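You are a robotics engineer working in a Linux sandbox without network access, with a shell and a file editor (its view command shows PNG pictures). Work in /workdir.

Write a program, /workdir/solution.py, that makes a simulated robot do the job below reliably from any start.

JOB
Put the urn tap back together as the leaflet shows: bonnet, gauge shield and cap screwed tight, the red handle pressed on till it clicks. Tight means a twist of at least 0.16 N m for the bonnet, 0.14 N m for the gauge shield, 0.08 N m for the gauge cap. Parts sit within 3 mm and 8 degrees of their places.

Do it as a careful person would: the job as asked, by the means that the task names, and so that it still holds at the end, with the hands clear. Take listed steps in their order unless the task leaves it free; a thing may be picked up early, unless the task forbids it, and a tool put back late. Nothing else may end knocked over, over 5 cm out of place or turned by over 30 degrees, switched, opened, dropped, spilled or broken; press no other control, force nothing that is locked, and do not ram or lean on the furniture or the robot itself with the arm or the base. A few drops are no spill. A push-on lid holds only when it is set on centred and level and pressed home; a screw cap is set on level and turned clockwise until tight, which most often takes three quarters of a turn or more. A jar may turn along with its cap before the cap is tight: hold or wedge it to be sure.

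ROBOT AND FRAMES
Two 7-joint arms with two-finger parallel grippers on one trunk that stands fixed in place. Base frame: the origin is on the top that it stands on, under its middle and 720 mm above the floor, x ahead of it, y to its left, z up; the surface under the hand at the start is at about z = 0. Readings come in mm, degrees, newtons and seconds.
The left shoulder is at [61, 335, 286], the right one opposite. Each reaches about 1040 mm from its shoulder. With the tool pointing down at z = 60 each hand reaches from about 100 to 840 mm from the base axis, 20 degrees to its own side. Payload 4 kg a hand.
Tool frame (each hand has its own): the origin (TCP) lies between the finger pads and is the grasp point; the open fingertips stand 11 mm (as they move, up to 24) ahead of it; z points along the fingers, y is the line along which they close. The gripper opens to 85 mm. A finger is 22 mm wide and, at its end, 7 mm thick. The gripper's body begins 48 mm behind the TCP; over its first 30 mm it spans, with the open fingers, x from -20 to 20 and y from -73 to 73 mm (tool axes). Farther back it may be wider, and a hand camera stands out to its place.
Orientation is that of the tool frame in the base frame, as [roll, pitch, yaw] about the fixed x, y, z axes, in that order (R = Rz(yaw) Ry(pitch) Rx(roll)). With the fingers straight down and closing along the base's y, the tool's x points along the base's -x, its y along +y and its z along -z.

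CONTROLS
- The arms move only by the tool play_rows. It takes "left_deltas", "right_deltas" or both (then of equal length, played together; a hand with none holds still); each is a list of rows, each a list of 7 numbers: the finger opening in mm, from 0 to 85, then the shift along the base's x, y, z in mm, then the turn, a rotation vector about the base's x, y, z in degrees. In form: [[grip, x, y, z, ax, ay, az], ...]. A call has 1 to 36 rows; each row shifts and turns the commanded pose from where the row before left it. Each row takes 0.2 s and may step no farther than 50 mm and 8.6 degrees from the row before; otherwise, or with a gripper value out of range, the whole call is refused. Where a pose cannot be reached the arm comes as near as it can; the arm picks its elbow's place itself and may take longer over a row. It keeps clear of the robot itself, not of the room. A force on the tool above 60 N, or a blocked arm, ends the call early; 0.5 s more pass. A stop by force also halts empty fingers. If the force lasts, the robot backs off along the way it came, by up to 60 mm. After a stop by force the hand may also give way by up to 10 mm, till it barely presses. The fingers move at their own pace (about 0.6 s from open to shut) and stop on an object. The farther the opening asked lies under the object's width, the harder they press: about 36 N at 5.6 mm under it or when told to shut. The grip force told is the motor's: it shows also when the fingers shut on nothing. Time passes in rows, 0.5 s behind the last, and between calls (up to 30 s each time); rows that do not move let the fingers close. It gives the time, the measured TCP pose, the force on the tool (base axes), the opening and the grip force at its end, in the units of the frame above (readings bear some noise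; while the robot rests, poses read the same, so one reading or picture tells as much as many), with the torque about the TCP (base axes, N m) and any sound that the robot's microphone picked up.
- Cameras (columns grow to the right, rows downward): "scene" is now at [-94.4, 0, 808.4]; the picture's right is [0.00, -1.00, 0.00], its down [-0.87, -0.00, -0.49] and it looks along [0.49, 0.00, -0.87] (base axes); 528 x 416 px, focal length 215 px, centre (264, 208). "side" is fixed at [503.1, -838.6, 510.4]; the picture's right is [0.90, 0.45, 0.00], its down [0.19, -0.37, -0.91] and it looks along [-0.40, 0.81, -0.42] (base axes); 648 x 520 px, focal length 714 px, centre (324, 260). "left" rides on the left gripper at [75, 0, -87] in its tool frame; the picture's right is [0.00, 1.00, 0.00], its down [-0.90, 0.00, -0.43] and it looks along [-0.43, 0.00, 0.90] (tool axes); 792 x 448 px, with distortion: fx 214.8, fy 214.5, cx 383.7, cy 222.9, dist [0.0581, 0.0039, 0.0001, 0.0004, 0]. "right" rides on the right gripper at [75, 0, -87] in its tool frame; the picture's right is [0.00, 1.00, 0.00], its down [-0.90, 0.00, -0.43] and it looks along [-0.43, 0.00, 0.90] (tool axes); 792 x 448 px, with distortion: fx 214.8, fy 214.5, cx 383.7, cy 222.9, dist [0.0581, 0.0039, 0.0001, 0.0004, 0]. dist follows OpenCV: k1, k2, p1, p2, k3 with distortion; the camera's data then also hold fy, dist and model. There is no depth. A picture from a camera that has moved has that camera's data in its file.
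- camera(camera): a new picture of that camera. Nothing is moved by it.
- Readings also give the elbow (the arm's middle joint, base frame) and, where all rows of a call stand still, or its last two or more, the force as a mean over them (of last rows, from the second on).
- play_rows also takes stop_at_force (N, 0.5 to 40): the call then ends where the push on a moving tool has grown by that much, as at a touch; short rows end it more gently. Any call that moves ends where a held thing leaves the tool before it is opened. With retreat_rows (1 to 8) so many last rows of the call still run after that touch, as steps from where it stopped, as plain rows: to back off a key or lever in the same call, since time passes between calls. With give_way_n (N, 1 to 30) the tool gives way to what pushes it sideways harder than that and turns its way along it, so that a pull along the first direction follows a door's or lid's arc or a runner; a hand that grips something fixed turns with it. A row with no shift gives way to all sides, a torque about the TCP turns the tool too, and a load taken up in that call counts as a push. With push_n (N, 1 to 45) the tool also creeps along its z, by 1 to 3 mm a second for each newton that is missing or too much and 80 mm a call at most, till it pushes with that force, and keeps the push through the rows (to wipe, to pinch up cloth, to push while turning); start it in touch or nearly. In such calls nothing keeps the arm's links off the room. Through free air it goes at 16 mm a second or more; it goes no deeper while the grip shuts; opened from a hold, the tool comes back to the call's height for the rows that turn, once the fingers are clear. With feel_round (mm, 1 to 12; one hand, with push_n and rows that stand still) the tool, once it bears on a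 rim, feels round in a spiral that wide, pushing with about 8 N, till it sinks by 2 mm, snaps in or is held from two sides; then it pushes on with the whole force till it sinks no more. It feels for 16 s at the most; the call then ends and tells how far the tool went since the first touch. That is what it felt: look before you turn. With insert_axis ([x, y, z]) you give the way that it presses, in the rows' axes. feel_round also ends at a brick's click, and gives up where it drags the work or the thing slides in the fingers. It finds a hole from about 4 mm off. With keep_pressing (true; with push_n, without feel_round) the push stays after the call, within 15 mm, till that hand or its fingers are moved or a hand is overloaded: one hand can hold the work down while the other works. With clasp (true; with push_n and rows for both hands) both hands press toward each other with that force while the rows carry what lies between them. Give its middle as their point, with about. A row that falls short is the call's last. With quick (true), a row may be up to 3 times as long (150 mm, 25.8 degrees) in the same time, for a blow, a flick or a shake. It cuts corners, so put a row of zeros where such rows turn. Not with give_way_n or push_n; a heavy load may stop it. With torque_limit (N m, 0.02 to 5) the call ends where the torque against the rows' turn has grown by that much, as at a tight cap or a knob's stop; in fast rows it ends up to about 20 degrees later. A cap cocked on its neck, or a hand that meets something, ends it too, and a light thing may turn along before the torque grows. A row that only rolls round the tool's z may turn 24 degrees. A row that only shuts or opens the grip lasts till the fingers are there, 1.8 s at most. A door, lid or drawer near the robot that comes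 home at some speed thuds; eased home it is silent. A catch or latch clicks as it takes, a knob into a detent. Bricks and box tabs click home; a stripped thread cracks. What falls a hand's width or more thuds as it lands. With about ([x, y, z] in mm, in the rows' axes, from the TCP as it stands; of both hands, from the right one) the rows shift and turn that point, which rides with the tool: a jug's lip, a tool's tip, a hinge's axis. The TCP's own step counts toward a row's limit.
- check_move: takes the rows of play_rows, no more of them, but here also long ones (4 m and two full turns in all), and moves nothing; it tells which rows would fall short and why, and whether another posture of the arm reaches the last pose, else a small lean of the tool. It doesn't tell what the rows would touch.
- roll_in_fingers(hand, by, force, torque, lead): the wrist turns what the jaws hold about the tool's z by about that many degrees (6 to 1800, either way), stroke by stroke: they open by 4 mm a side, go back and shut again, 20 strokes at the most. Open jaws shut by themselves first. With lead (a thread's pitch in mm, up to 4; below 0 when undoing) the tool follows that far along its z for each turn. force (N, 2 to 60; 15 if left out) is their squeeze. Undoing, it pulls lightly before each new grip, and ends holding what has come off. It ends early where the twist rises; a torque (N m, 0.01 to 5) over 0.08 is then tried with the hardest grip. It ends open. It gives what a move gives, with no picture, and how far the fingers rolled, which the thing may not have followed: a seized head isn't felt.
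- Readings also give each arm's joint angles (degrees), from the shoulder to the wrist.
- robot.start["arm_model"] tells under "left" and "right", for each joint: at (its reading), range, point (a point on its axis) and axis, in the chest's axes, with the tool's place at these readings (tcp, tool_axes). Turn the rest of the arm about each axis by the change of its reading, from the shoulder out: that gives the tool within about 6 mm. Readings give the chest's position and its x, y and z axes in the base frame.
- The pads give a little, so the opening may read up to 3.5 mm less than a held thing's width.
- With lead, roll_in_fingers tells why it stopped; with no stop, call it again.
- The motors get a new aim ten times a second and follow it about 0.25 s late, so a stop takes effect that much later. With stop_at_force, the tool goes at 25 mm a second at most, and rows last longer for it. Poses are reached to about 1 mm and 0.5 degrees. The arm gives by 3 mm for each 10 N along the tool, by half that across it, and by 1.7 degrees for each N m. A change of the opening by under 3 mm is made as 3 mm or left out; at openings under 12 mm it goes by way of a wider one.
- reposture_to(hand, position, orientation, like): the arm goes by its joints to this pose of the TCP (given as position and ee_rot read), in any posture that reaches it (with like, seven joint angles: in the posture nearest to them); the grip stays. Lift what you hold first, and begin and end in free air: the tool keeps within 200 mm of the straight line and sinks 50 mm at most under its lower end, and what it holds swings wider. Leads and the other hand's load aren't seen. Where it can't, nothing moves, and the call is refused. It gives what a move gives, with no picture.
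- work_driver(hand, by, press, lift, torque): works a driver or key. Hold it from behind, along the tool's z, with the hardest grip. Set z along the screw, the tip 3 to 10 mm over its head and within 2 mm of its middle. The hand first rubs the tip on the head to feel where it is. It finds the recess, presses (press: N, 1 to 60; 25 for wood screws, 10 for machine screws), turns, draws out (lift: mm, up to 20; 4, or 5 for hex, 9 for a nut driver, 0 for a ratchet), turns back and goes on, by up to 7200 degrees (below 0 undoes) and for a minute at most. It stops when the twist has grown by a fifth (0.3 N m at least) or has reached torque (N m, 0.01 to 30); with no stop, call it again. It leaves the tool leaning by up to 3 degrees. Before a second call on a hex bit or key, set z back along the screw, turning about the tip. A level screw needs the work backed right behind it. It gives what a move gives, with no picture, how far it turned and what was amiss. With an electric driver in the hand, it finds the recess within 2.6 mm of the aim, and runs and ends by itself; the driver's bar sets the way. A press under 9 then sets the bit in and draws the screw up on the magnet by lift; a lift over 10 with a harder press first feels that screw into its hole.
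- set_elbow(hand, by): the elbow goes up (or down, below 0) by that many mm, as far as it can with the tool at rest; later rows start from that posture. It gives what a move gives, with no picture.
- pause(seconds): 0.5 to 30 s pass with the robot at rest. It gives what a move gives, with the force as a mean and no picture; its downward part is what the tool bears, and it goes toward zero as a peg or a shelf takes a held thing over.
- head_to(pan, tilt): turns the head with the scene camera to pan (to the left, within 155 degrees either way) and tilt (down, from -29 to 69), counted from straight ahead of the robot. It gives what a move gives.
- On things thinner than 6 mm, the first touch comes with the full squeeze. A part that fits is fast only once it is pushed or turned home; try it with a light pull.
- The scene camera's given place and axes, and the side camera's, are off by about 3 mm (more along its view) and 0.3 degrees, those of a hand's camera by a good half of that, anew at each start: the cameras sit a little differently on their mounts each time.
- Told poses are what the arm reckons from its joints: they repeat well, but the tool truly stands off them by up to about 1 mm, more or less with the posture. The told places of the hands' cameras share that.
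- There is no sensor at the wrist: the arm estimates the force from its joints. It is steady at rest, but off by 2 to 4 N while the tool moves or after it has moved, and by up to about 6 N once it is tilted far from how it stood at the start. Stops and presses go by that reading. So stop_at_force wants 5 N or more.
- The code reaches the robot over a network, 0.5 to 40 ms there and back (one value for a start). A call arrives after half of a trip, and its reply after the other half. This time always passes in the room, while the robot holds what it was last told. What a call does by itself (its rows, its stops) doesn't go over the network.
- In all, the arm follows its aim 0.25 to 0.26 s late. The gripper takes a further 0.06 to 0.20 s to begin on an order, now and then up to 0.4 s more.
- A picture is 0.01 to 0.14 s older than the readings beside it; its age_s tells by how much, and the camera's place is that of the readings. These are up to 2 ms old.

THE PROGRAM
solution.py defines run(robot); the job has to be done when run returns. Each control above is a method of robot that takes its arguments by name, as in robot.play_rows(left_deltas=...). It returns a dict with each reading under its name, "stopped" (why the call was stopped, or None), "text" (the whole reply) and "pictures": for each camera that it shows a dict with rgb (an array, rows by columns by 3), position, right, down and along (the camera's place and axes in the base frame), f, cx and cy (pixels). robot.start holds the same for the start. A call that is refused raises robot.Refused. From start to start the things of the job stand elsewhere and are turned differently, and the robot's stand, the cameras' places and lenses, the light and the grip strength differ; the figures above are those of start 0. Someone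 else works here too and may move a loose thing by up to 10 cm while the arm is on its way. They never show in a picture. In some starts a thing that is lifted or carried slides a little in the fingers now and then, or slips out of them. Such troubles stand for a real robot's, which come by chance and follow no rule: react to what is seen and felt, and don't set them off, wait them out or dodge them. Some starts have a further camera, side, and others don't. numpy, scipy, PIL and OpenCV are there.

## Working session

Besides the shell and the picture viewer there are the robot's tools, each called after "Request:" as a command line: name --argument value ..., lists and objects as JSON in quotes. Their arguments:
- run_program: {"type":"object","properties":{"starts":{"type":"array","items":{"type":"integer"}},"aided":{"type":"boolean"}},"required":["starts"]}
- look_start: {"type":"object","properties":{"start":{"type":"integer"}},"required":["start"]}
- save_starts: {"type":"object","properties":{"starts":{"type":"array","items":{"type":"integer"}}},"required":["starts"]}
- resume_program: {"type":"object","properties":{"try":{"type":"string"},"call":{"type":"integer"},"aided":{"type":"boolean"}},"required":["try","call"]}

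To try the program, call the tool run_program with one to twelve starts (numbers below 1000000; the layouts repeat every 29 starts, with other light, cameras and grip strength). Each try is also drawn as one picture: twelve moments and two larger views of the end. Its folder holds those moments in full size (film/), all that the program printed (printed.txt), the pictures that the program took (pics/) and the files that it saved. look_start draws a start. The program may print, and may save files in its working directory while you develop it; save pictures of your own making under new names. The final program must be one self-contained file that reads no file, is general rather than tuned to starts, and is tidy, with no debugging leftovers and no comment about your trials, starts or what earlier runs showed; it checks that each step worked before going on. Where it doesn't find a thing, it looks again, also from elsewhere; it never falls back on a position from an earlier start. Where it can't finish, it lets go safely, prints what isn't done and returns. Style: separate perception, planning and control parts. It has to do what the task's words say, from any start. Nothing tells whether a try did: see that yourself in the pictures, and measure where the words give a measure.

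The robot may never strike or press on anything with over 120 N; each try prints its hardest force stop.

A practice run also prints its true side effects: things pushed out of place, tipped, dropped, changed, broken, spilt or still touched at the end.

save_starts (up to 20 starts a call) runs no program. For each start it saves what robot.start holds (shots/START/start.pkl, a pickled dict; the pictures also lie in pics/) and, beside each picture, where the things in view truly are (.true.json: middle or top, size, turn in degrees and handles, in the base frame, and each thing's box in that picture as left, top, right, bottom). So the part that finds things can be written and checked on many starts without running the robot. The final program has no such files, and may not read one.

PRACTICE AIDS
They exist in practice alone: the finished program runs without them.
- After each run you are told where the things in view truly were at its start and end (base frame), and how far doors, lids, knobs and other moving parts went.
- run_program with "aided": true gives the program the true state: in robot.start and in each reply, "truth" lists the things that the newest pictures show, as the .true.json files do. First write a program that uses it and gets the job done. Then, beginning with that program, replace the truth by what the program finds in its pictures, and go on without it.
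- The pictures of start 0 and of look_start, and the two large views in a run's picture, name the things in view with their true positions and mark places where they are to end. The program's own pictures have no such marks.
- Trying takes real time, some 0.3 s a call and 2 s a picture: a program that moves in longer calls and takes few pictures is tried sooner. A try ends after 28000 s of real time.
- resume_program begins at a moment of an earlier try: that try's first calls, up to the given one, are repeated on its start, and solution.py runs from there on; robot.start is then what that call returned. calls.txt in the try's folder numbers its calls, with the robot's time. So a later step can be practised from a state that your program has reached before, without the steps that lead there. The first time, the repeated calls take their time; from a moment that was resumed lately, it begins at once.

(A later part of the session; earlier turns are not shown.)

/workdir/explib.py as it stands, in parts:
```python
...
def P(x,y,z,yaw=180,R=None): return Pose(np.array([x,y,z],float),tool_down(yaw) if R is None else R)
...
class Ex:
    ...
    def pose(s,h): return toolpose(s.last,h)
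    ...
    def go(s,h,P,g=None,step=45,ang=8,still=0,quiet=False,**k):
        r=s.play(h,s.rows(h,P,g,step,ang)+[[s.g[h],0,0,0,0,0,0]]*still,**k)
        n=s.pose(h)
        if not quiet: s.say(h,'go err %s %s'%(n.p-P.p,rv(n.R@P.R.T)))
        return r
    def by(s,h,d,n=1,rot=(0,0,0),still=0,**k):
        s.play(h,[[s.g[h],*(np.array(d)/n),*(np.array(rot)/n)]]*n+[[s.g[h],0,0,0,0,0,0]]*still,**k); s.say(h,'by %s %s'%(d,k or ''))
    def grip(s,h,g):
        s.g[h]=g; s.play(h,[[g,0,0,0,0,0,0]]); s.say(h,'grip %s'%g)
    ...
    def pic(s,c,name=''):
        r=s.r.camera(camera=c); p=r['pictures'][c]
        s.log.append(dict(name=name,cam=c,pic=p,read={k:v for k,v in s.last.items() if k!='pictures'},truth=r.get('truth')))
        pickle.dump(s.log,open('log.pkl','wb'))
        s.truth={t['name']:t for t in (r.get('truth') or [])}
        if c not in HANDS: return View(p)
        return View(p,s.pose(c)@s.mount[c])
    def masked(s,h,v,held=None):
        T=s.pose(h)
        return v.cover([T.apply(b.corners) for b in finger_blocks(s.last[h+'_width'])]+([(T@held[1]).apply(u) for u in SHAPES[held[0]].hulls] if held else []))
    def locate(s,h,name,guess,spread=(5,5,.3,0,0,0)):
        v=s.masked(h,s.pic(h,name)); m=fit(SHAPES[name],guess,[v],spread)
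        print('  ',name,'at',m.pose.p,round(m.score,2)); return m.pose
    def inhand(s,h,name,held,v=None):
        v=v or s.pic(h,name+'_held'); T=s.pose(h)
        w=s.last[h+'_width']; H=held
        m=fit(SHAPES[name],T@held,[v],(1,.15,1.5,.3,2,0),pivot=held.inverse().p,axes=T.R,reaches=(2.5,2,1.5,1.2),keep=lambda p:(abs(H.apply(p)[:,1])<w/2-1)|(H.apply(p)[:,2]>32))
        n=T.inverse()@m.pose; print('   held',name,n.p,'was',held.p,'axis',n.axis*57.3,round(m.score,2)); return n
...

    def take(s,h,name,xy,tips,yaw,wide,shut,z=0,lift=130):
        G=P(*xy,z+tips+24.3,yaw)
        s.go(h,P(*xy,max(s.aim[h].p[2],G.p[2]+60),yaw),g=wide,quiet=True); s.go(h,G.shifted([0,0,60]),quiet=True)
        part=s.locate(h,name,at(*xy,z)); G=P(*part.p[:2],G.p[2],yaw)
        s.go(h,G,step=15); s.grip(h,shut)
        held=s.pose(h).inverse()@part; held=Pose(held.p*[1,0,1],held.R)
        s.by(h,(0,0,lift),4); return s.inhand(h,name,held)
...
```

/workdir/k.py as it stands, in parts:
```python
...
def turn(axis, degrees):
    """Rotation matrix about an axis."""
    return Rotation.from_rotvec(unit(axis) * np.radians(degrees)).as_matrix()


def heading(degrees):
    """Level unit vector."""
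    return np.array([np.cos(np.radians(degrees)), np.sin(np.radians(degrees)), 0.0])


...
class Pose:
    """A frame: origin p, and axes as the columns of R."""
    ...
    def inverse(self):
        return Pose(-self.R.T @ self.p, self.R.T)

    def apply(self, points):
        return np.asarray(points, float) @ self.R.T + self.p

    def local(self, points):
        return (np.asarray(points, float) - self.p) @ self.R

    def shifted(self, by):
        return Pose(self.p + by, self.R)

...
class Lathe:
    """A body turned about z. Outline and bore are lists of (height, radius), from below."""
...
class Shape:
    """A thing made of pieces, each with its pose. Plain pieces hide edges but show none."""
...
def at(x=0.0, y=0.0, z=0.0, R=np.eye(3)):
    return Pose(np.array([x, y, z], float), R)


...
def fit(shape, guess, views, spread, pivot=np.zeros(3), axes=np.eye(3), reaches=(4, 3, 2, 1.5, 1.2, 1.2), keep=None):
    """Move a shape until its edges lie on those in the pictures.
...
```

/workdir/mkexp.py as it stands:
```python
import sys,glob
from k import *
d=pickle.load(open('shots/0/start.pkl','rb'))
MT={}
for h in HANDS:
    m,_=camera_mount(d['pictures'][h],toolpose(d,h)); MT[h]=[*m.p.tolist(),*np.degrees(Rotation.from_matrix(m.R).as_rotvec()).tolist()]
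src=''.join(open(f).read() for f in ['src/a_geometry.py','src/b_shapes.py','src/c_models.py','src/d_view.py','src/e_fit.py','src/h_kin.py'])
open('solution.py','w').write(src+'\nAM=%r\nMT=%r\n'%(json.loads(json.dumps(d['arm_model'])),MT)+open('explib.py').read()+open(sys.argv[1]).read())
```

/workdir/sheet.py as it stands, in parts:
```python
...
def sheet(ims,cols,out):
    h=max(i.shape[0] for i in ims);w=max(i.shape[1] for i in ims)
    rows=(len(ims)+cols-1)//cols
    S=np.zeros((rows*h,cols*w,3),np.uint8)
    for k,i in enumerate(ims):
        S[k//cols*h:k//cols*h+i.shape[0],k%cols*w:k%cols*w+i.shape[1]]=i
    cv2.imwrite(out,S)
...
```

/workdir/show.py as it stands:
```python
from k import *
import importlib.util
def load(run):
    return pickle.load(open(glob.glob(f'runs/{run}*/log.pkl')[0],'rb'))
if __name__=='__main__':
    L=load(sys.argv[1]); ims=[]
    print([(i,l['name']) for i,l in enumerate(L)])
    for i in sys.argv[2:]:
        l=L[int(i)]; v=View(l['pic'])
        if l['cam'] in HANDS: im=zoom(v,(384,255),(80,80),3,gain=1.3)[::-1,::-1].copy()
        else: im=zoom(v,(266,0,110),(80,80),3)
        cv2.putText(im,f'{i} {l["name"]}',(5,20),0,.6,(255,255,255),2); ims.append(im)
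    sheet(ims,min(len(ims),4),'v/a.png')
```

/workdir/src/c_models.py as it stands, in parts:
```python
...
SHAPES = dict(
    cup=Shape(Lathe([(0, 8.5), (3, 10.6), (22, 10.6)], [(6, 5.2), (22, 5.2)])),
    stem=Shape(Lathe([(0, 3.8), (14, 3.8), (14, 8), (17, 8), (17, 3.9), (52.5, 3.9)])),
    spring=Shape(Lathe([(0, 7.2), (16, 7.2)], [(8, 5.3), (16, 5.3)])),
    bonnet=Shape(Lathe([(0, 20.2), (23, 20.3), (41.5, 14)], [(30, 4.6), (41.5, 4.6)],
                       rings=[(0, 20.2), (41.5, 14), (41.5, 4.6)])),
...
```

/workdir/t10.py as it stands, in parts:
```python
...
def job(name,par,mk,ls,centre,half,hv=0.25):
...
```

View /workdir/v/a.png

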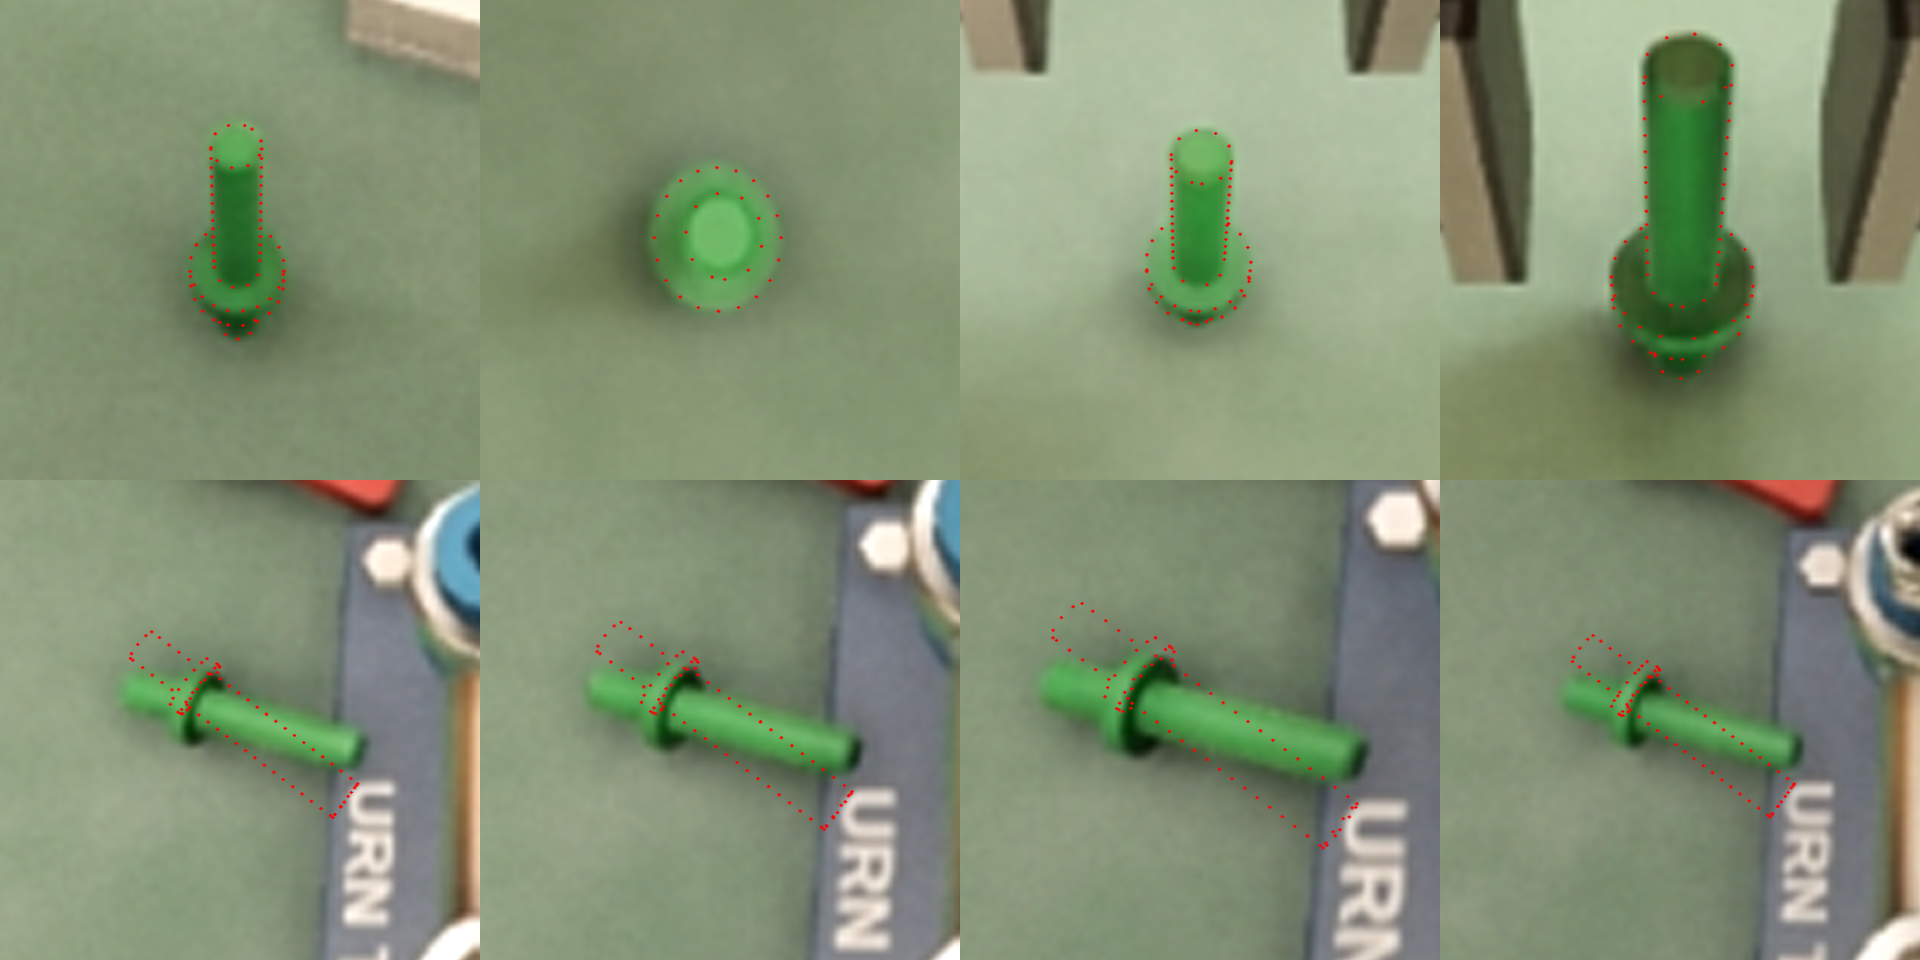

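```bash
cd /workdir && cat > t11.py <<'E'
from t10 import *
L6=load('006');L10=load('010');L9=load('009')
par=dict(rb=(3,1),cb=(2.5,1),rp=(4,1),r=(4,1),h=(52.5,.2),rc=(8,1),h0=(14,2),h1=(17.5,2),rt=(3,1),ct=(2.5,1))
def sh(g): return Shape(Lathe([(0,g.rb),(g.cb,g.rp),(g.h0,g.rp),(g.h0,g.rc),(g.h1,g.rc),(g.h1,g.r),(g.h-g.ct,g.r),(g.h,g.rt)],rings=[(0,g.rb),(g.h0,g.rc),(g.h1,g.rc),(g.h1,g.r),(g.h,g.rt)]))
job('stem',dict(x=(199.5,2),y=(214.3,2),z=(0,1),**par),lambda g:(sh(g),at(g.x,g.y,g.z)),[l for l in L6 if l['name']=='stem']+L10[:3],(200,214,26),40,.5)
job('stem',dict(x=(212,2),y=(14,2),z=(9,1),yaw=(-15,5),tilt=(86,5),**par),lambda g:(sh(g),at(g.x,g.y,g.z,turn(Z,g.yaw)@turn(Y,g.tilt))@at(0,0,-26)),L9[7:11],(212,14,10),40,.5)
sheet(ims,4,'v/a.png')
E
python3 t11.py
```

```text
median res 0.209031149697566
stem {'x': 199.51, 'y': 214.27, 'z': 0.07, 'rb': 3.08, 'cb': 2.28, 'rp': 4.13, 'r': 3.94, 'h': 52.58, 'rc': 7.92, 'h0': 13.78, 'h1': 17.6, 'rt': 3.06, 'ct': 1.68}
median res 0.12802279882618312
stem {'x': 212.88, 'y': 13.74, 'z': 9.46, 'yaw': -16.21, 'tilt': 82.89, 'rb': 4.01, 'cb': 2.57, 'rp': 4.13, 'r': 3.39, 'h': 52.61, 'rc': 7.78, 'h0': 13.3, 'h1': 16.6, 'rt': 0.8, 'ct': 1.0}
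```

View /workdir/v/a.png

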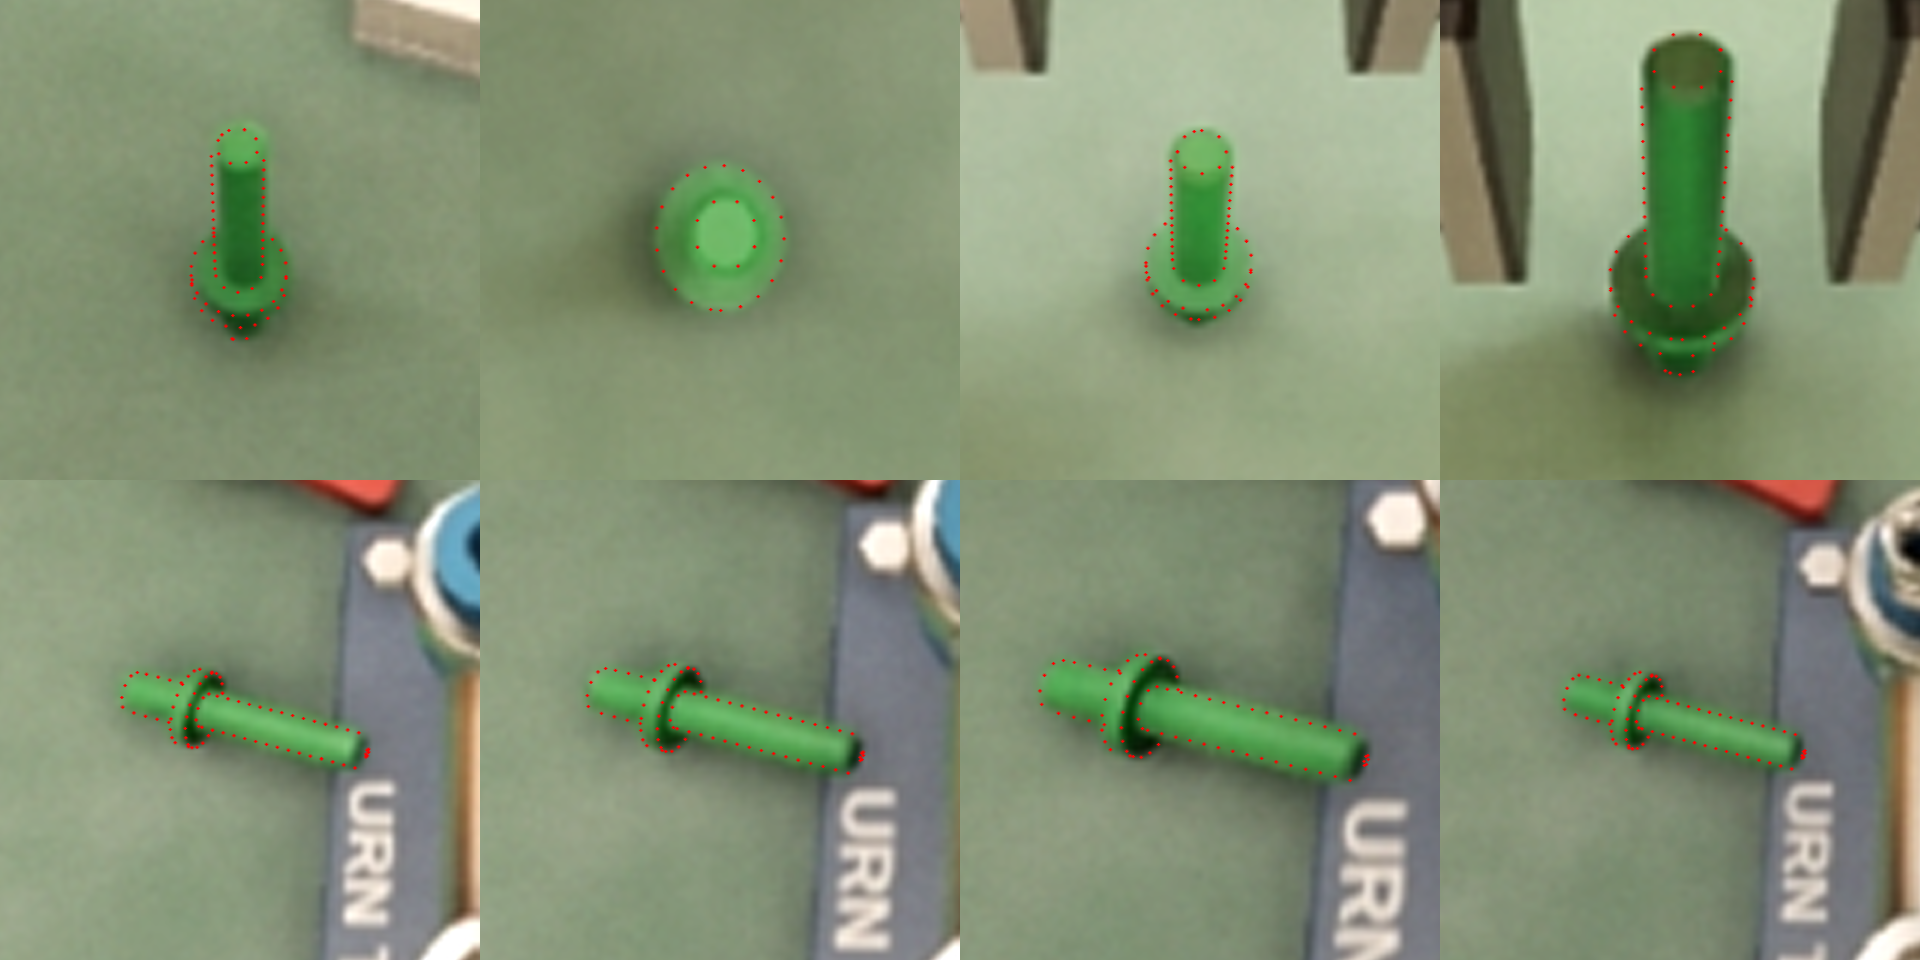

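```bash
cd /workdir && python3 - <<'E'
s=open('src/c_models.py').read()
s=s.replace("stem=Shape(Lathe([(0, 3.8), (14, 3.8), (14, 8), (17, 8), (17, 3.9), (52.5, 3.9)])),","""stem=Shape(Lathe([(0, 3.1), (2, 4), (14, 4), (14, 7.9), (17.3, 7.9), (17.3, 4), (50.7, 4), (52.5, 3.1)],
                     rings=[(0, 3.1), (14, 7.9), (17.3, 7.9), (17.3, 4), (52.3, 3.3)])),""")
open('src/c_models.py','w').write(s)
s=open('explib.py').read()
s=s[:s.index("    def take(")]
s=s.replace("(1,.15,1.5,.3,2,0)","spread").replace("def inhand(s,h,name,held,v=None):","def inhand(s,h,name,held,v=None,spread=(.35,.1,.8,.1,.3,0)):")
s+='''    def exact(s,h,T,above=(12,5),step=10):
        for a in (*above,0):
            s.go(h,T.shifted([0,0,a]),step=step,quiet=a>0)
            e=s.pose(h).p-s.aim[h].p; s.aim[h]=s.aim[h].shifted(e*0.7)
    def take(s,h,name,xy,tips,yaw,wide,shut,z=0,lift=130,top=25):
        G=P(*xy,z+tips+24.3,yaw); L=P(*(G.p-75*heading(yaw))[:2],max(z+top+45,G.p[2]+30),yaw)
        s.go(h,P(*L.p[:2],max(s.aim[h].p[2],L.p[2]),yaw),g=wide,quiet=True); s.go(h,L,quiet=True)
        part=s.locate(h,name,at(*xy,z)); G=P(*part.p[:2],G.p[2],yaw)
        s.go(h,P(*G.p[:2],L.p[2],yaw),quiet=True); s.exact(h,G,(10,)); s.grip(h,shut)
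        held=s.pose(h).inverse()@part; held=Pose(held.p*[1,0,1],held.R)
        s.by(h,(0,0,lift),4); return s.inhand(h,name,held)
    def over(s,h,name,held,tap,x,z,yaw,gap=35,onto=None):
        goal=tap.apply([x,0,z]); T=P(0,0,0,yaw); T=T.shifted(goal+[0,0,gap]-(T@held).p)
        s.go(h,P(*T.p[:2],max(s.aim[h].p[2],T.p[2]),yaw),quiet=True); s.go(h,T,quiet=True)
        v=s.pic(h,'hover'); held=s.inhand(h,name,held,v); tap=s.tap(h,tap,(name,held),v)
        goal=tap.apply([x,0,z])
        if onto:
            n,zz,hh=onto; m=fit(SHAPES[n],at(*tap.apply([x,0,zz])),[s.masked(h,v,(name,held))],(1.5,1.5,.4,1.5,1.5,0),keep=lambda p:p[:,2]>hh)
            goal=m.pose.apply([0,0,z-zz]); print('   onto',n,tap.local(m.pose.p),tap.local(goal),round(m.score,2))
        T=T.shifted(goal+[0,0,3]-(T@held).p); s.exact(h,T)
        print('   part bottom from goal',(s.pose(h)@held).p-goal); return held,tap
'''
open('explib.py','w').write(s)
E
cat > e4.py <<'E'
TAP0=Pose(np.array([266,23.3,0]),turn(Z,-90.8))
def run(robot):
    x=Ex(robot); h='right'; tap=TAP0
    held=x.take(h,'stem',(200,214),30,0,30,0,top=55)
    x.go(h,P(200,100,200,0),quiet=True)
    held,tap=x.over(h,'stem',held,tap,0,80,0,onto=('cup',58,18))
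    for d in (-8,-8,-4):
        x.by(h,(0,0,d),4,stop_at_force=5); print('bottom',tap.local((x.pose(h)@held).p))
    x.inhand(h,'stem',held,spread=(.3,.1,3,.1,.3,0))
    x.grip(h,25); x.by(h,(0,0,70),3); x.locate(h,'stem',at(*tap.p[:2],66),(2,2,3,2,2,0))
    x.go(h,P(230,-30,200,0),quiet=True)
    h='left'; x.go('right',P(330,-250,300,0),quiet=True);x.go('right',P(330,-560,380,0),quiet=True)
    x.go(h,P(300,0,250,270),quiet=True);x.go(h,P(150,-91,200,240),quiet=True)
    held=x.take(h,'spring',(101,-91),4,240,30,8,lift=150)
    held,tap=x.over(h,'spring',held,tap,0,118.5,270,onto=('stem',66,0))
    x.pic(h,'over')
    for d in (-8,-25,-7):
        x.by(h,(0,0,d),5,stop_at_force=5); print('bottom',tap.local((x.pose(h)@held).p))
    x.pic(h,'in')
    x.grip(h,30); x.by(h,(0,0,80),3); x.pic(h,'after'); x.pic('side')
    x.go(h,P(230,-50,190,400),quiet=True)
    held=x.take(h,'bonnet',(179,-99),8,400,60,30,lift=160,top=45)
    held,tap=x.over(h,'bonnet',held,tap,0,118.5,430,gap=45,onto=('stem',66,35))
    for k in range(12):
        x.by(h,(0,0,-(25 if k==0 else 3)),(7 if k==0 else 2),stop_at_force=8,still=1); print('bottom',tap.local((x.pose(h)@held).p))
        if x.last['stopped'] or x.last['left_wrist_force'][2]>10: break
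    x.pic(h,'in'); x.pic('side')
E
python3 mkexp.py e4.py
```

```text
(no output)
```

Request:
resume_program --try "009_start0" --call 66 --aided true

```text
start 0: the program ran to its end; ended at 158 s after 78 calls; force stops 0; side effects: tap bonnet is still touched; picture: runs/012_start0/film.png
truly, at the start (base frame, mm): seat cup middle [189.0, -318.0, 11.0], turned 25.0 degrees; valve stem middle [200.0, 214.0, 26.0], turned -23.0 degrees; valve spring middle [101.0, -91.0, 8.0], turned -131.0 degrees; gauge seal middle [194.0, -164.0, 4.0], turned -141.0 degrees; sight tube middle [284.0, 138.0, 54.0], turned -91.0 degrees; bonnet middle [179.0, -99.0, 21.0], turned -130.0 degrees; tap handle middle [218.0, 79.0, 9.0], turned 73.0 degrees; gauge shield middle [403.0, 322.0, 14.0], turned -158.0 degrees; gauge cap middle [247.0, -179.0, 8.0], turned 151.0 degrees; leaflet middle [489.0, -24.0, 133.0], turned -91.0 degrees; wash jet middle [303.0, -375.0, 17.0], turned -91.0 degrees; spacer bush middle [371.0, -367.0, 8.0], turned -91.0 degrees; wash jet middle [258.0, -374.0, 17.0], turned -91.0 degrees; wash jet middle [302.0, -419.0, 17.0], turned -91.0 degrees; wash jet middle [257.0, -418.0, 17.0], turned -91.0 degrees; wash jet middle [213.0, -373.0, 17.0], turned -91.0 degrees
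truly, at the end (base frame, mm): seat cup middle [265.0, 24.0, 68.0], turned -28.0 degrees; valve stem middle [265.0, 24.0, 90.0], turned -22.0 degrees; gauge seal middle [194.0, -164.0, 4.0], turned -141.0 degrees; sight tube middle [284.0, 138.0, 54.0], turned -91.0 degrees; bonnet middle [269.0, 26.0, 101.0], turned -99.0 degrees; tap handle middle [218.0, 79.0, 9.0], turned 73.0 degrees; gauge shield middle [403.0, 322.0, 14.0], turned -158.0 degrees; gauge cap middle [247.0, -179.0, 8.0], turned 151.0 degrees; draining block middle [284.0, 163.0, 9.0], turned -91.0 degrees; leaflet middle [489.0, -24.0, 133.0], turned -91.0 degrees; leaflet middle [541.0, -674.0, 133.0], turned -91.0 degrees; wash arm middle [315.0, -672.0, 13.0], turned -91.0 degrees; wash jet middle [302.0, -419.0, 17.0], turned -91.0 degrees; rinse arm middle [387.0, -673.0, 10.0], turned -91.0 degrees; wash jet middle [257.0, -418.0, 17.0], turned -91.0 degrees; thrust washer middle [370.0, -432.0, 3.0], turned -91.0 degrees
7]  
by (0, 0, 80)  | t 128.2 [265.4  23.5 191.9] F [-1.   0.4 -1.2] M [-0.14, -0.12, 0.13] w 29.9 0.0 q [46, 17, -12, 110, 4, 53, 30]  
   bonnet at [178.8 -99.9  -0.1] 0.99
go err [-0.3  0.9  0.4] [-0.1 -0.2  0.1] | t 139.8 [178.5 -99.   32.7] F [-0.4  0.2  1.7] M [-0.02, -0.16, 0.17] w 60.1 0.0 q [80, 40, 8, 107, -9, 33, -106]  
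grip 30 | t 140.9 [178.4 -99.   32.7] F [-0.6  0.2  1.7] M [-0.03, -0.16, 0.21] w 40.3 32.9 q [80, 40, 8, 107, -9, 33, -106]  
by (0, 0, 160)  | t 142.4 [178.9 -99.1 192.9] F [ 0.6 -0.5 -0.4] M [-0.03, 0.07, -0.04] w 40.0 33.0 q [83, 25, 12, 97, -6, 58, -109]  
   held bonnet [-0.4  0.  32.9] was [-0.4  0.  32.8] axis [  0.2   0.2 -57.3] 0.79
   held bonnet [-0.4 -0.  33. ] was [-0.4  0.  32.9] axis [  0.3   0.2 -57.3] 0.75
   tap [265.9  22.6  -0.2] [  0.    0.  -90.6] 0.75
   onto stem [-1.5  1.8 66. ] [ -2.9   2.3 118.4] 0.57
go err [ 0.2 -0.  -0.1] [-0.  -0.1  0.3] | t 147.6 [268.6  25.8 154.1] F [-0.1  0.1  0.4] M [0.02, 0.02, 0.07] w 40.0 33.0 q [71, 20, 20, 115, -9, 47, -116]  
   part bottom from goal [ 0.3 -0.   2.9]
by (0, 0, -25) {'stop_at_force': 8} | t 149.8 [268.7  25.8 129.2] F [-0.1  0.2  1.2] M [0.07, -0.03, 0.22] w 40.0 32.8 q [70, 23, 19, 117, -11, 42, -114]  
bottom [-2.8  2.7 96.5]
by (0, 0, -3) {'stop_at_force': 8} | t 150.9 [268.8  25.6 126.2] F [-0.2 -0.1  1.3] M [0.08, 0.05, 0.16] w 40.0 32.5 q [70, 23, 19, 117, -11, 42, -114]  
bottom [-2.6  2.8 93.5]
by (0, 0, -3) {'stop_at_force': 8} | t 152.0 [268.9  25.6 123.4] F [-0.5 -0.1  1.5] M [0.1, -0.06, 0.21] w 40.0 33.1 q [70, 24, 19, 117, -11, 41, -114]  
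bottom [-2.6  2.9 90.7]
by (0, 0, -3) {'stop_at_force': 8} | t 153.2 [269.   25.6 119.9] F [-0.4  0.   1.5] M [0.09, 0.04, 0.13] w 40.0 32.8 q [70, 24, 19, 117, -12, 40, -114]  
bottom [-2.6  3.  87.2]
by (0, 0, -3) {'stop_at_force': 8} | t 154.3 [269.   25.5 117.1] F [-1.1  0.4  1.2] M [0.02, -0.07, 0.15] w 40.0 32.3 q [70, 24, 19, 118, -12, 40, -114]  
bottom [-2.5  3.  84.4]
by (0, 0, -3) {'stop_at_force': 8} | t 155.4 [269.   25.4 114.3] F [-1.5  0.4  2.3] M [0.06, -0.13, 0.12] w 40.0 32.5 q [69, 25, 19, 118, -12, 39, -113]  
bottom [-2.4  3.  81.6]
by (0, 0, -3) {'stop_at_force': 8} | t 156.6 [268.6  25.3 113.4] F [-0.8  0.   5.8] M [0.04, -0.02, 0.06] w 40.0 32.6 q [69, 25, 18, 118, -12, 39, -113]  
bottom [-2.3  2.5 80.7]
by (0, 0, -3) {'stop_at_force': 8} | t 157.7 [268.6  25.3 112.9] F [-1.7  0.8 12.1] M [0.06, -0.04, 0.07] w 40.0 32.8 q [69, 25, 18, 118, -12, 39, -113]  
bottom [-2.2  2.5 80.2]
```

```bash
cd /workdir && head -c 6000 runs/012_start0/printed.txt | sed 's/M \[[^]]*\]//;s/ q \[[^]]*\]//'; python3 show.py 012 2 3 4 5 7 8 9 10 11 12 14 15 16
```

```text
   stem at [199.3 214.3   0. ] 0.81
go err [-0.2 -0.2 -0.4] [-0.   0.1  0.1] | t 77.3 [199.1 214.1  53.9] F [ 0.3 -0.6  0.3]  w 29.9 0.0  
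grip 0 | t 78.4 [199.2 214.   53.9] F [ 0.3 -0.6  0.1]  w 7.9 35.5  
by (0, 0, 130)  | t 80.5 [199.2 214.2 183.3] F [ 1.1 -0.1  0.4]  w 7.9 35.5  
   held stem [ 0.3  0.  54.2] was [ 0.2 -0.  53.9] axis [ -0.1  -0.  -57.3] 0.59
   held stem [ 0.3  0.  54.2] was [ 0.3  0.  54.2] axis [ -0.2  -0.  -57.3] 0.53
   tap [265.3  24.2  -0.1] [  0.   -0.  -90.7] 0.72
   onto cup [-0.1 -0.9 57.9] [-0.1 -1.  79.9] 0.82
go err [ 0.1 -0.3 -0. ] [-0.   0.1 -0. ] | t 87.9 [264.   23.9 137. ] F [1.3 0.3 0.5]  w 7.9 36.0  
   part bottom from goal [-0.  -0.3  3. ]
by (0, 0, -8) {'stop_at_force': 5} | t 89.2 [264.1  24.2 128.7] F [1.3 0.3 1.4]  w 7.9 36.4  
bottom [-0.  -0.9 74.6]
by (0, 0, -8) {'stop_at_force': 5} | t 90.6 [263.8  24.4 120.4] F [0.4 0.3 0.1]  w 7.9 35.2  
bottom [-0.2 -1.2 66.3]
by (0, 0, -4) {'stop_at_force': 5} | t 92.1 [264.2  24.4 118. ] F [ 0.8 -0.1  2.4]  w 7.9 35.2  
bottom [-0.3 -0.7 63.9]
   held stem [-0.1  0.  53.5] was [ 0.3  0.  54.2] axis [  0.   -0.  -57.3] 0.47
grip 25 | t 93.0 [264.4  24.3 116.8] F [ 0.8 -0.2  0.5]  w 24.8 0.1  
by (0, 0, 70)  | t 94.2 [264.7  23.6 187.8] F [ 2.4 -0.4  0.4]  w 24.8 0.0  
   stem at [265.2  24.6  65.3] 0.7
   spring at [100.9 -91.7   0.1] 0.83
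go err [-0.6  0.2  0.1] [ 0.1  0.1 -0.1] | t 113.0 [100.3 -91.5  28.4] F [0.6 0.8 0.7]  w 29.5 0.0  
grip 8 | t 114.2 [100.3 -91.5  28.4] F [0.6 0.8 0.9]  w 14.8 22.6  
by (0, 0, 150)  | t 115.7 [100.4 -91.9 178.5] F [-0.7  0.8 -0.7]  w 14.8 23.3  
   held spring [-0.2 -0.1 28.2] was [-0.1 -0.  28.3] axis [  0.1   0.1 -57.3] 0.65
   held spring [-0.4 -0.1 28.1] was [-0.2 -0.1 28.2] axis [  0.2   0.1 -57.3] 0.46
   tap [265.6  24.4  -0.3] [ -0.    0.  -90.6] 0.67
   onto stem [ 0.1  0.1 66. ] [ -0.   -0.5 118.5] 0.64
go err [ 0.3 -0.5 -0. ] [ 0.   0.1 -0.1] | t 120.9 [265.4  23.5 149.3] F [0.  0.6 1.2]  w 14.8 22.8  
   part bottom from goal [ 0.2 -0.5  3. ]
by (0, 0, -8) {'stop_at_force': 5} | t 122.5 [265.3  24.2 141.3] F [-0.2  0.5  0.8]  w 14.8 23.3  
bottom [ -0.2  -0.3 113.5]
by (0, 0, -25) {'stop_at_force': 5} | t 124.0 [265.8  24.1 116. ] F [-0.3  0.9  0.5]  w 14.8 22.9  
bottom [-0.1  0.2 88.2]
by (0, 0, -7) {'stop_at_force': 5} | t 125.8 [266.   23.8 111.8] F [-0.1  1.   0.5]  w 14.8 23.3 stopped in row 5 (left hand): the force on the tool changed by as much as was asked; the commanded pose now lies on the row's line, as far along as the tool got {'stopped in row 5 (left hand)': "the force on the tool changed by as much as was asked; the commanded pose now lies on the row's line, as far along as the tool got"}
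bottom [ 0.2  0.4 84. ]
grip 30 | t 127.0 [266.   23.8 111.7] F [0. 1. 0.]  w 29.9 0.0  
by (0, 0, 80)  | t 128.2 [265.4  23.5 191.9] F [-1.   0.4 -1.2]  w 29.9 0.0  
   bonnet at [178.8 -99.9  -0.1] 0.99
go err [-0.3  0.9  0.4] [-0.1 -0.2  0.1] | t 139.8 [178.5 -99.   32.7] F [-0.4  0.2  1.7]  w 60.1 0.0  
grip 30 | t 140.9 [178.4 -99.   32.7] F [-0.6  0.2  1.7]  w 40.3 32.9  
by (0, 0, 160)  | t 142.4 [178.9 -99.1 192.9] F [ 0.6 -0.5 -0.4]  w 40.0 33.0  
   held bonnet [-0.4  0.  32.9] was [-0.4  0.  32.8] axis [  0.2   0.2 -57.3] 0.79
   held bonnet [-0.4 -0.  33. ] was [-0.4  0.  32.9] axis [  0.3   0.2 -57.3] 0.75
   tap [265.9  22.6  -0.2] [  0.    0.  -90.6] 0.75
   onto stem [-1.5  1.8 66. ] [ -2.9   2.3 118.4] 0.57
go err [ 0.2 -0.  -0.1] [-0.  -0.1  0.3] | t 147.6 [268.6  25.8 154.1] F [-0.1  0.1  0.4]  w 40.0 33.0  
   part bottom from goal [ 0.3 -0.   2.9]
by (0, 0, -25) {'stop_at_force': 8} | t 149.8 [268.7  25.8 129.2] F [-0.1  0.2  1.2]  w 40.0 32.8  
bottom [-2.8  2.7 96.5]
by (0, 0, -3) {'stop_at_force': 8} | t 150.9 [268.8  25.6 126.2] F [-0.2 -0.1  1.3]  w 40.0 32.5  
bottom [-2.6  2.8 93.5]
by (0, 0, -3) {'stop_at_force': 8} | t 152.0 [268.9  25.6 123.4] F [-0.5 -0.1  1.5]  w 40.0 33.1  
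bottom [-2.6  2.9 90.7]
by (0, 0, -3) {'stop_at_force': 8} | t 153.2 [269.   25.6 119.9] F [-0.4  0.   1.5]  w 40.0 32.8  
bottom [-2.6  3.  87.2]
by (0, 0, -3) {'stop_at_force': 8} | t 154.3 [269.   25.5 117.1] F [-1.1  0.4  1.2]  w 40.0 32.3  
bottom [-2.5  3.  84.4]
by (0, 0, -3) {'stop_at_force': 8} | t 155.4 [269.   25.4 114.3] F [-1.5  0.4  2.3]  w 40.0 32.5  
bottom [-2.4  3.  81.6]
by (0, 0, -3) {'stop_at_force': 8} | t 156.6 [268.6  25.3 113.4] F [-0.8  0.   5.8]  w 40.0 32.6  
bottom [-2.3  2.5 80.7]
by [(0, 'stem'), (1, 'stem_held'), (2, 'hover'), (3, 'stem_held'), (4, 'stem'), (5, 'spring'), (6, 'spring_held'), (7, 'hover'), (8, 'over'), (9, 'in'), (10, 'after'), (11, ''), (12, 'bonnet'), (13, 'bonnet_held'), (14, 'hover'), (15, 'in'), (16, '')]
```

View /workdir/v/a.png

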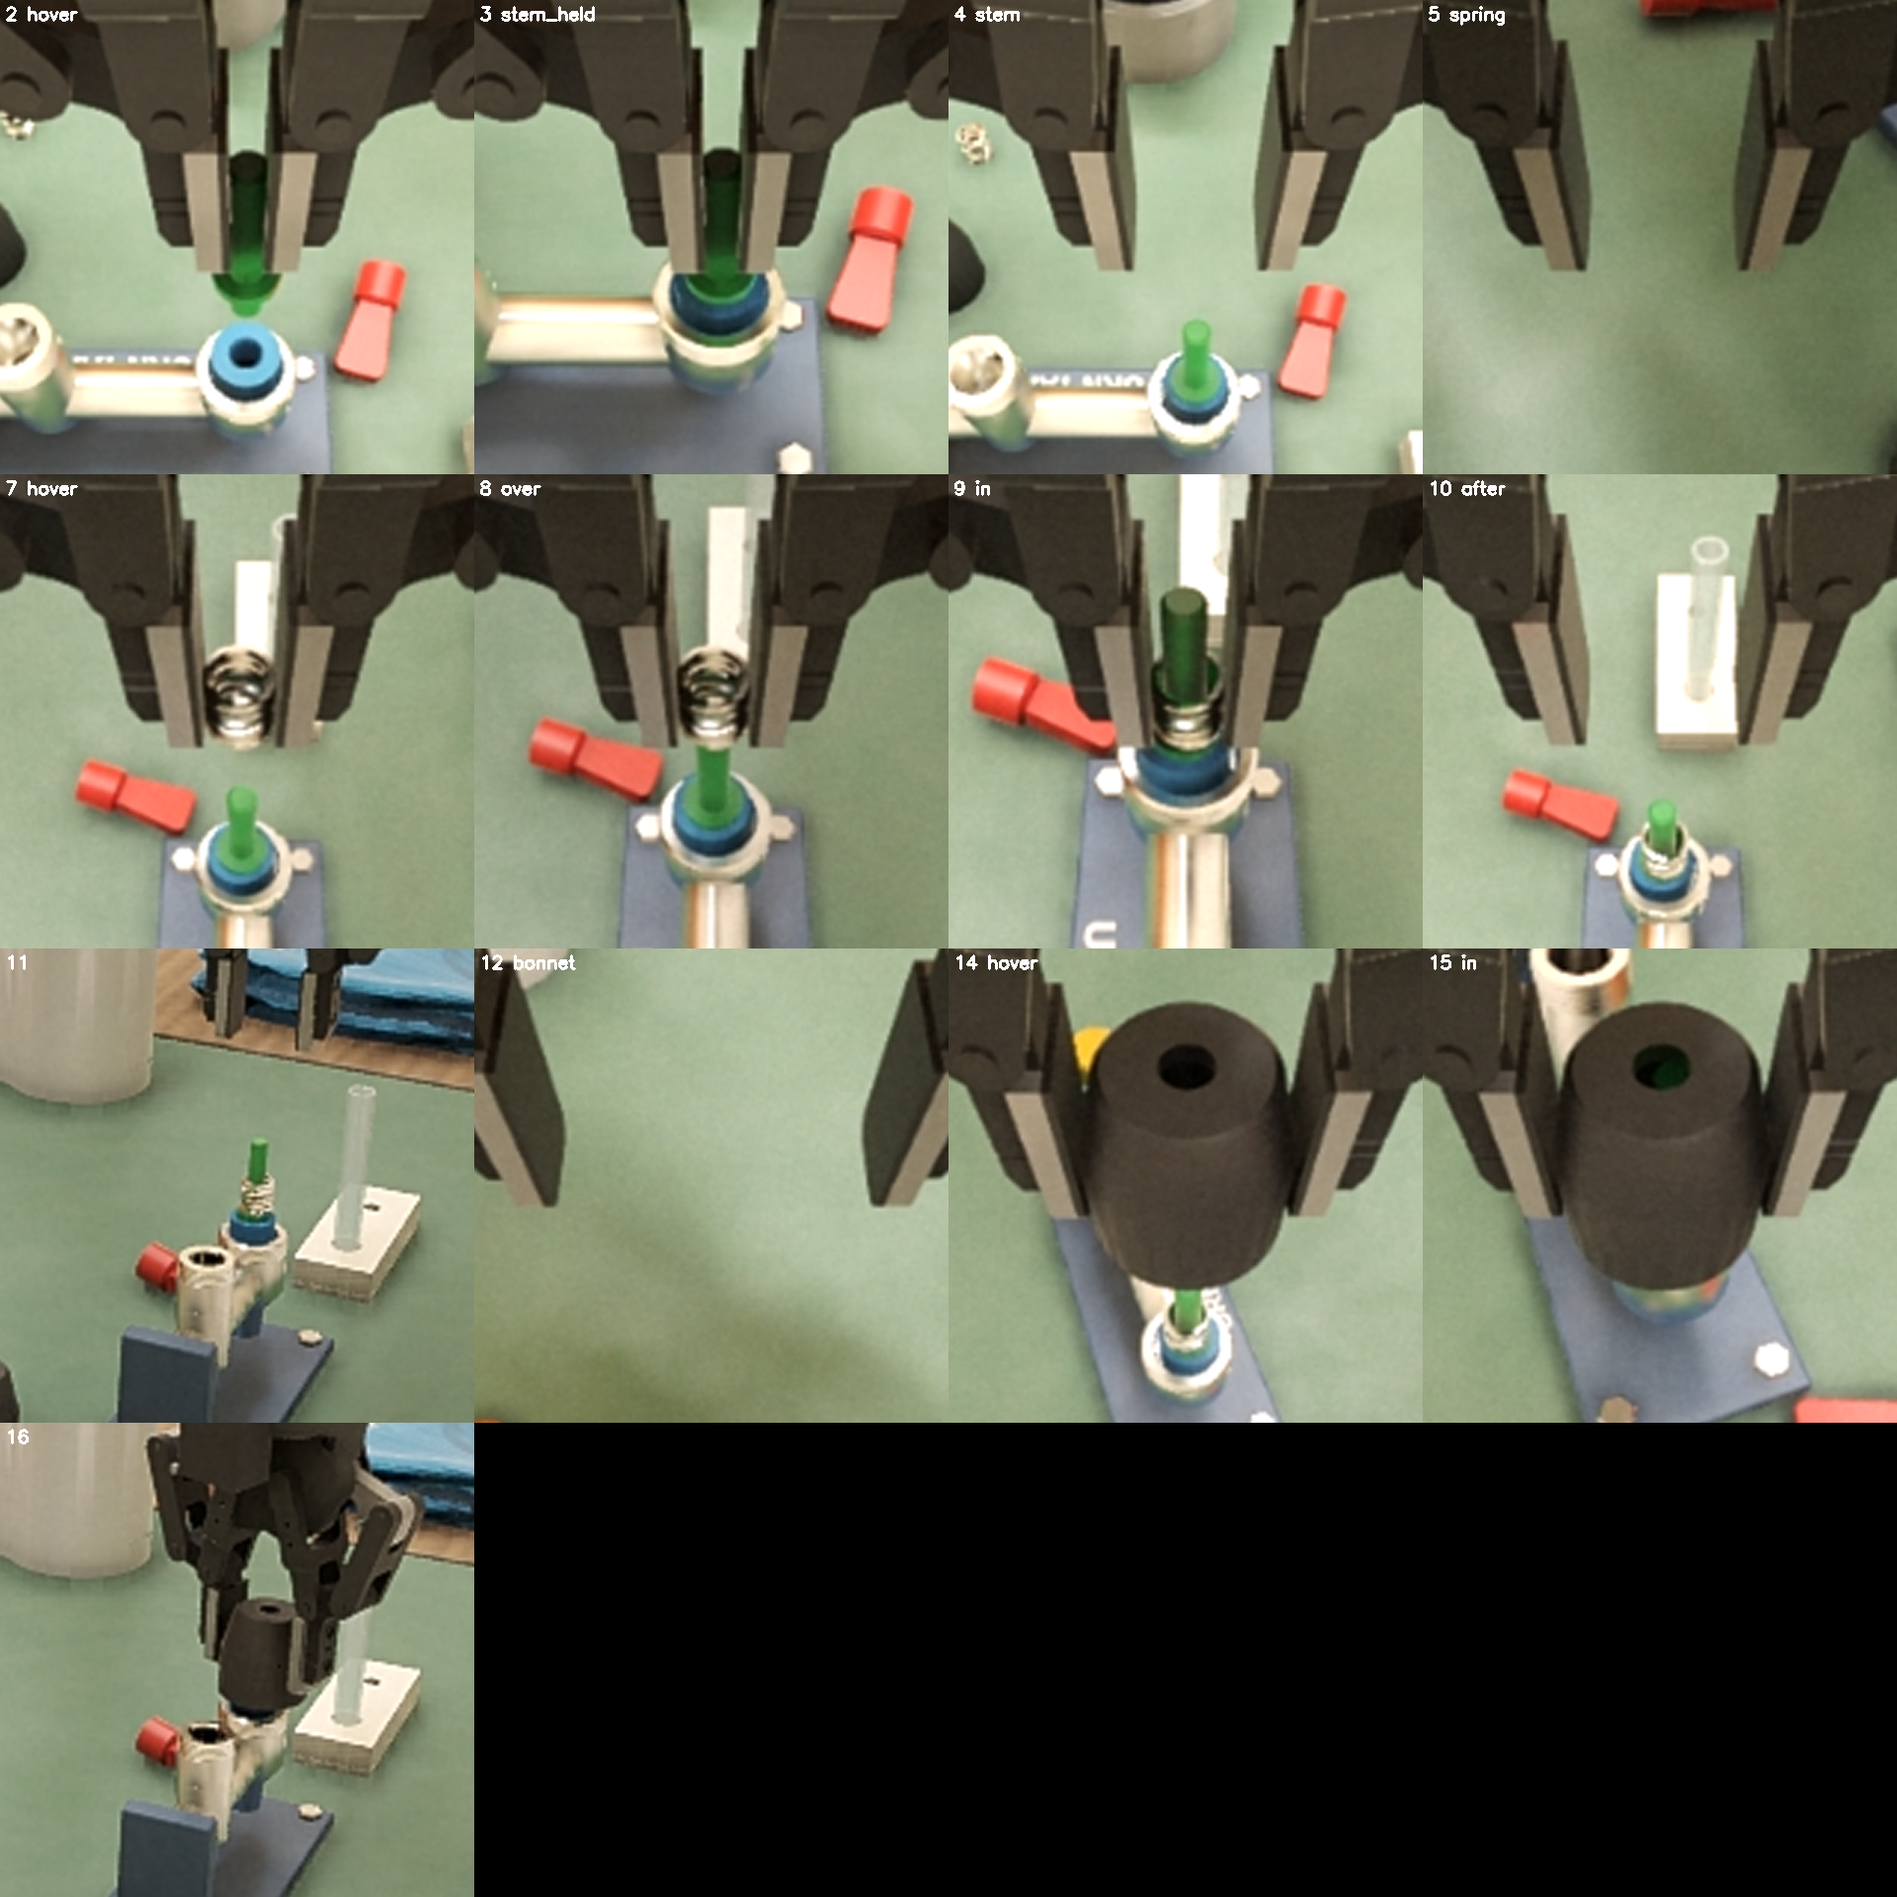

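```bash
cd /workdir && grep -n camera runs/012_start0/calls.txt | tail -5; cat > e5.py <<'E'
TAP0=Pose(np.array([266,23.3,0]),turn(Z,-90.8))
def run(robot):
    x=Ex(robot); h='left'; x.g[h]=30; tap=TAP0
    held=Pose(np.array([-.4,0,33]),np.diag([1.,-1,-1]))
    held,tap=x.over(h,'bonnet',held,tap,0,117.5,430,gap=45)
    for k in range(12):
        x.by(h,(0,0,-(35 if k==0 else 3)),(7 if k==0 else 2),stop_at_force=8,still=1); print('bottom',tap.local((x.pose(h)@held).p))
        if x.last['stopped'] or x.last['left_wrist_force'][2]>8: break
    x.pic(h,'in'); x.pic('side')
    for k in range(8):
        x.by(h,(0,0,0),2,rot=(0,0,-40),push_n=8,torque_limit=0.25); print('bottom',tap.local((x.pose(h)@held).p))
        if x.last['stopped']: break
    x.pic(h,'in'); x.pic('side')
E
python3 mkexp.py e5.py
```

```text
122:122 136.3 s camera
128:128 142.4 s camera
131:131 144.7 s camera
143:143 157.8 s camera
144:144 157.8 s camera
```

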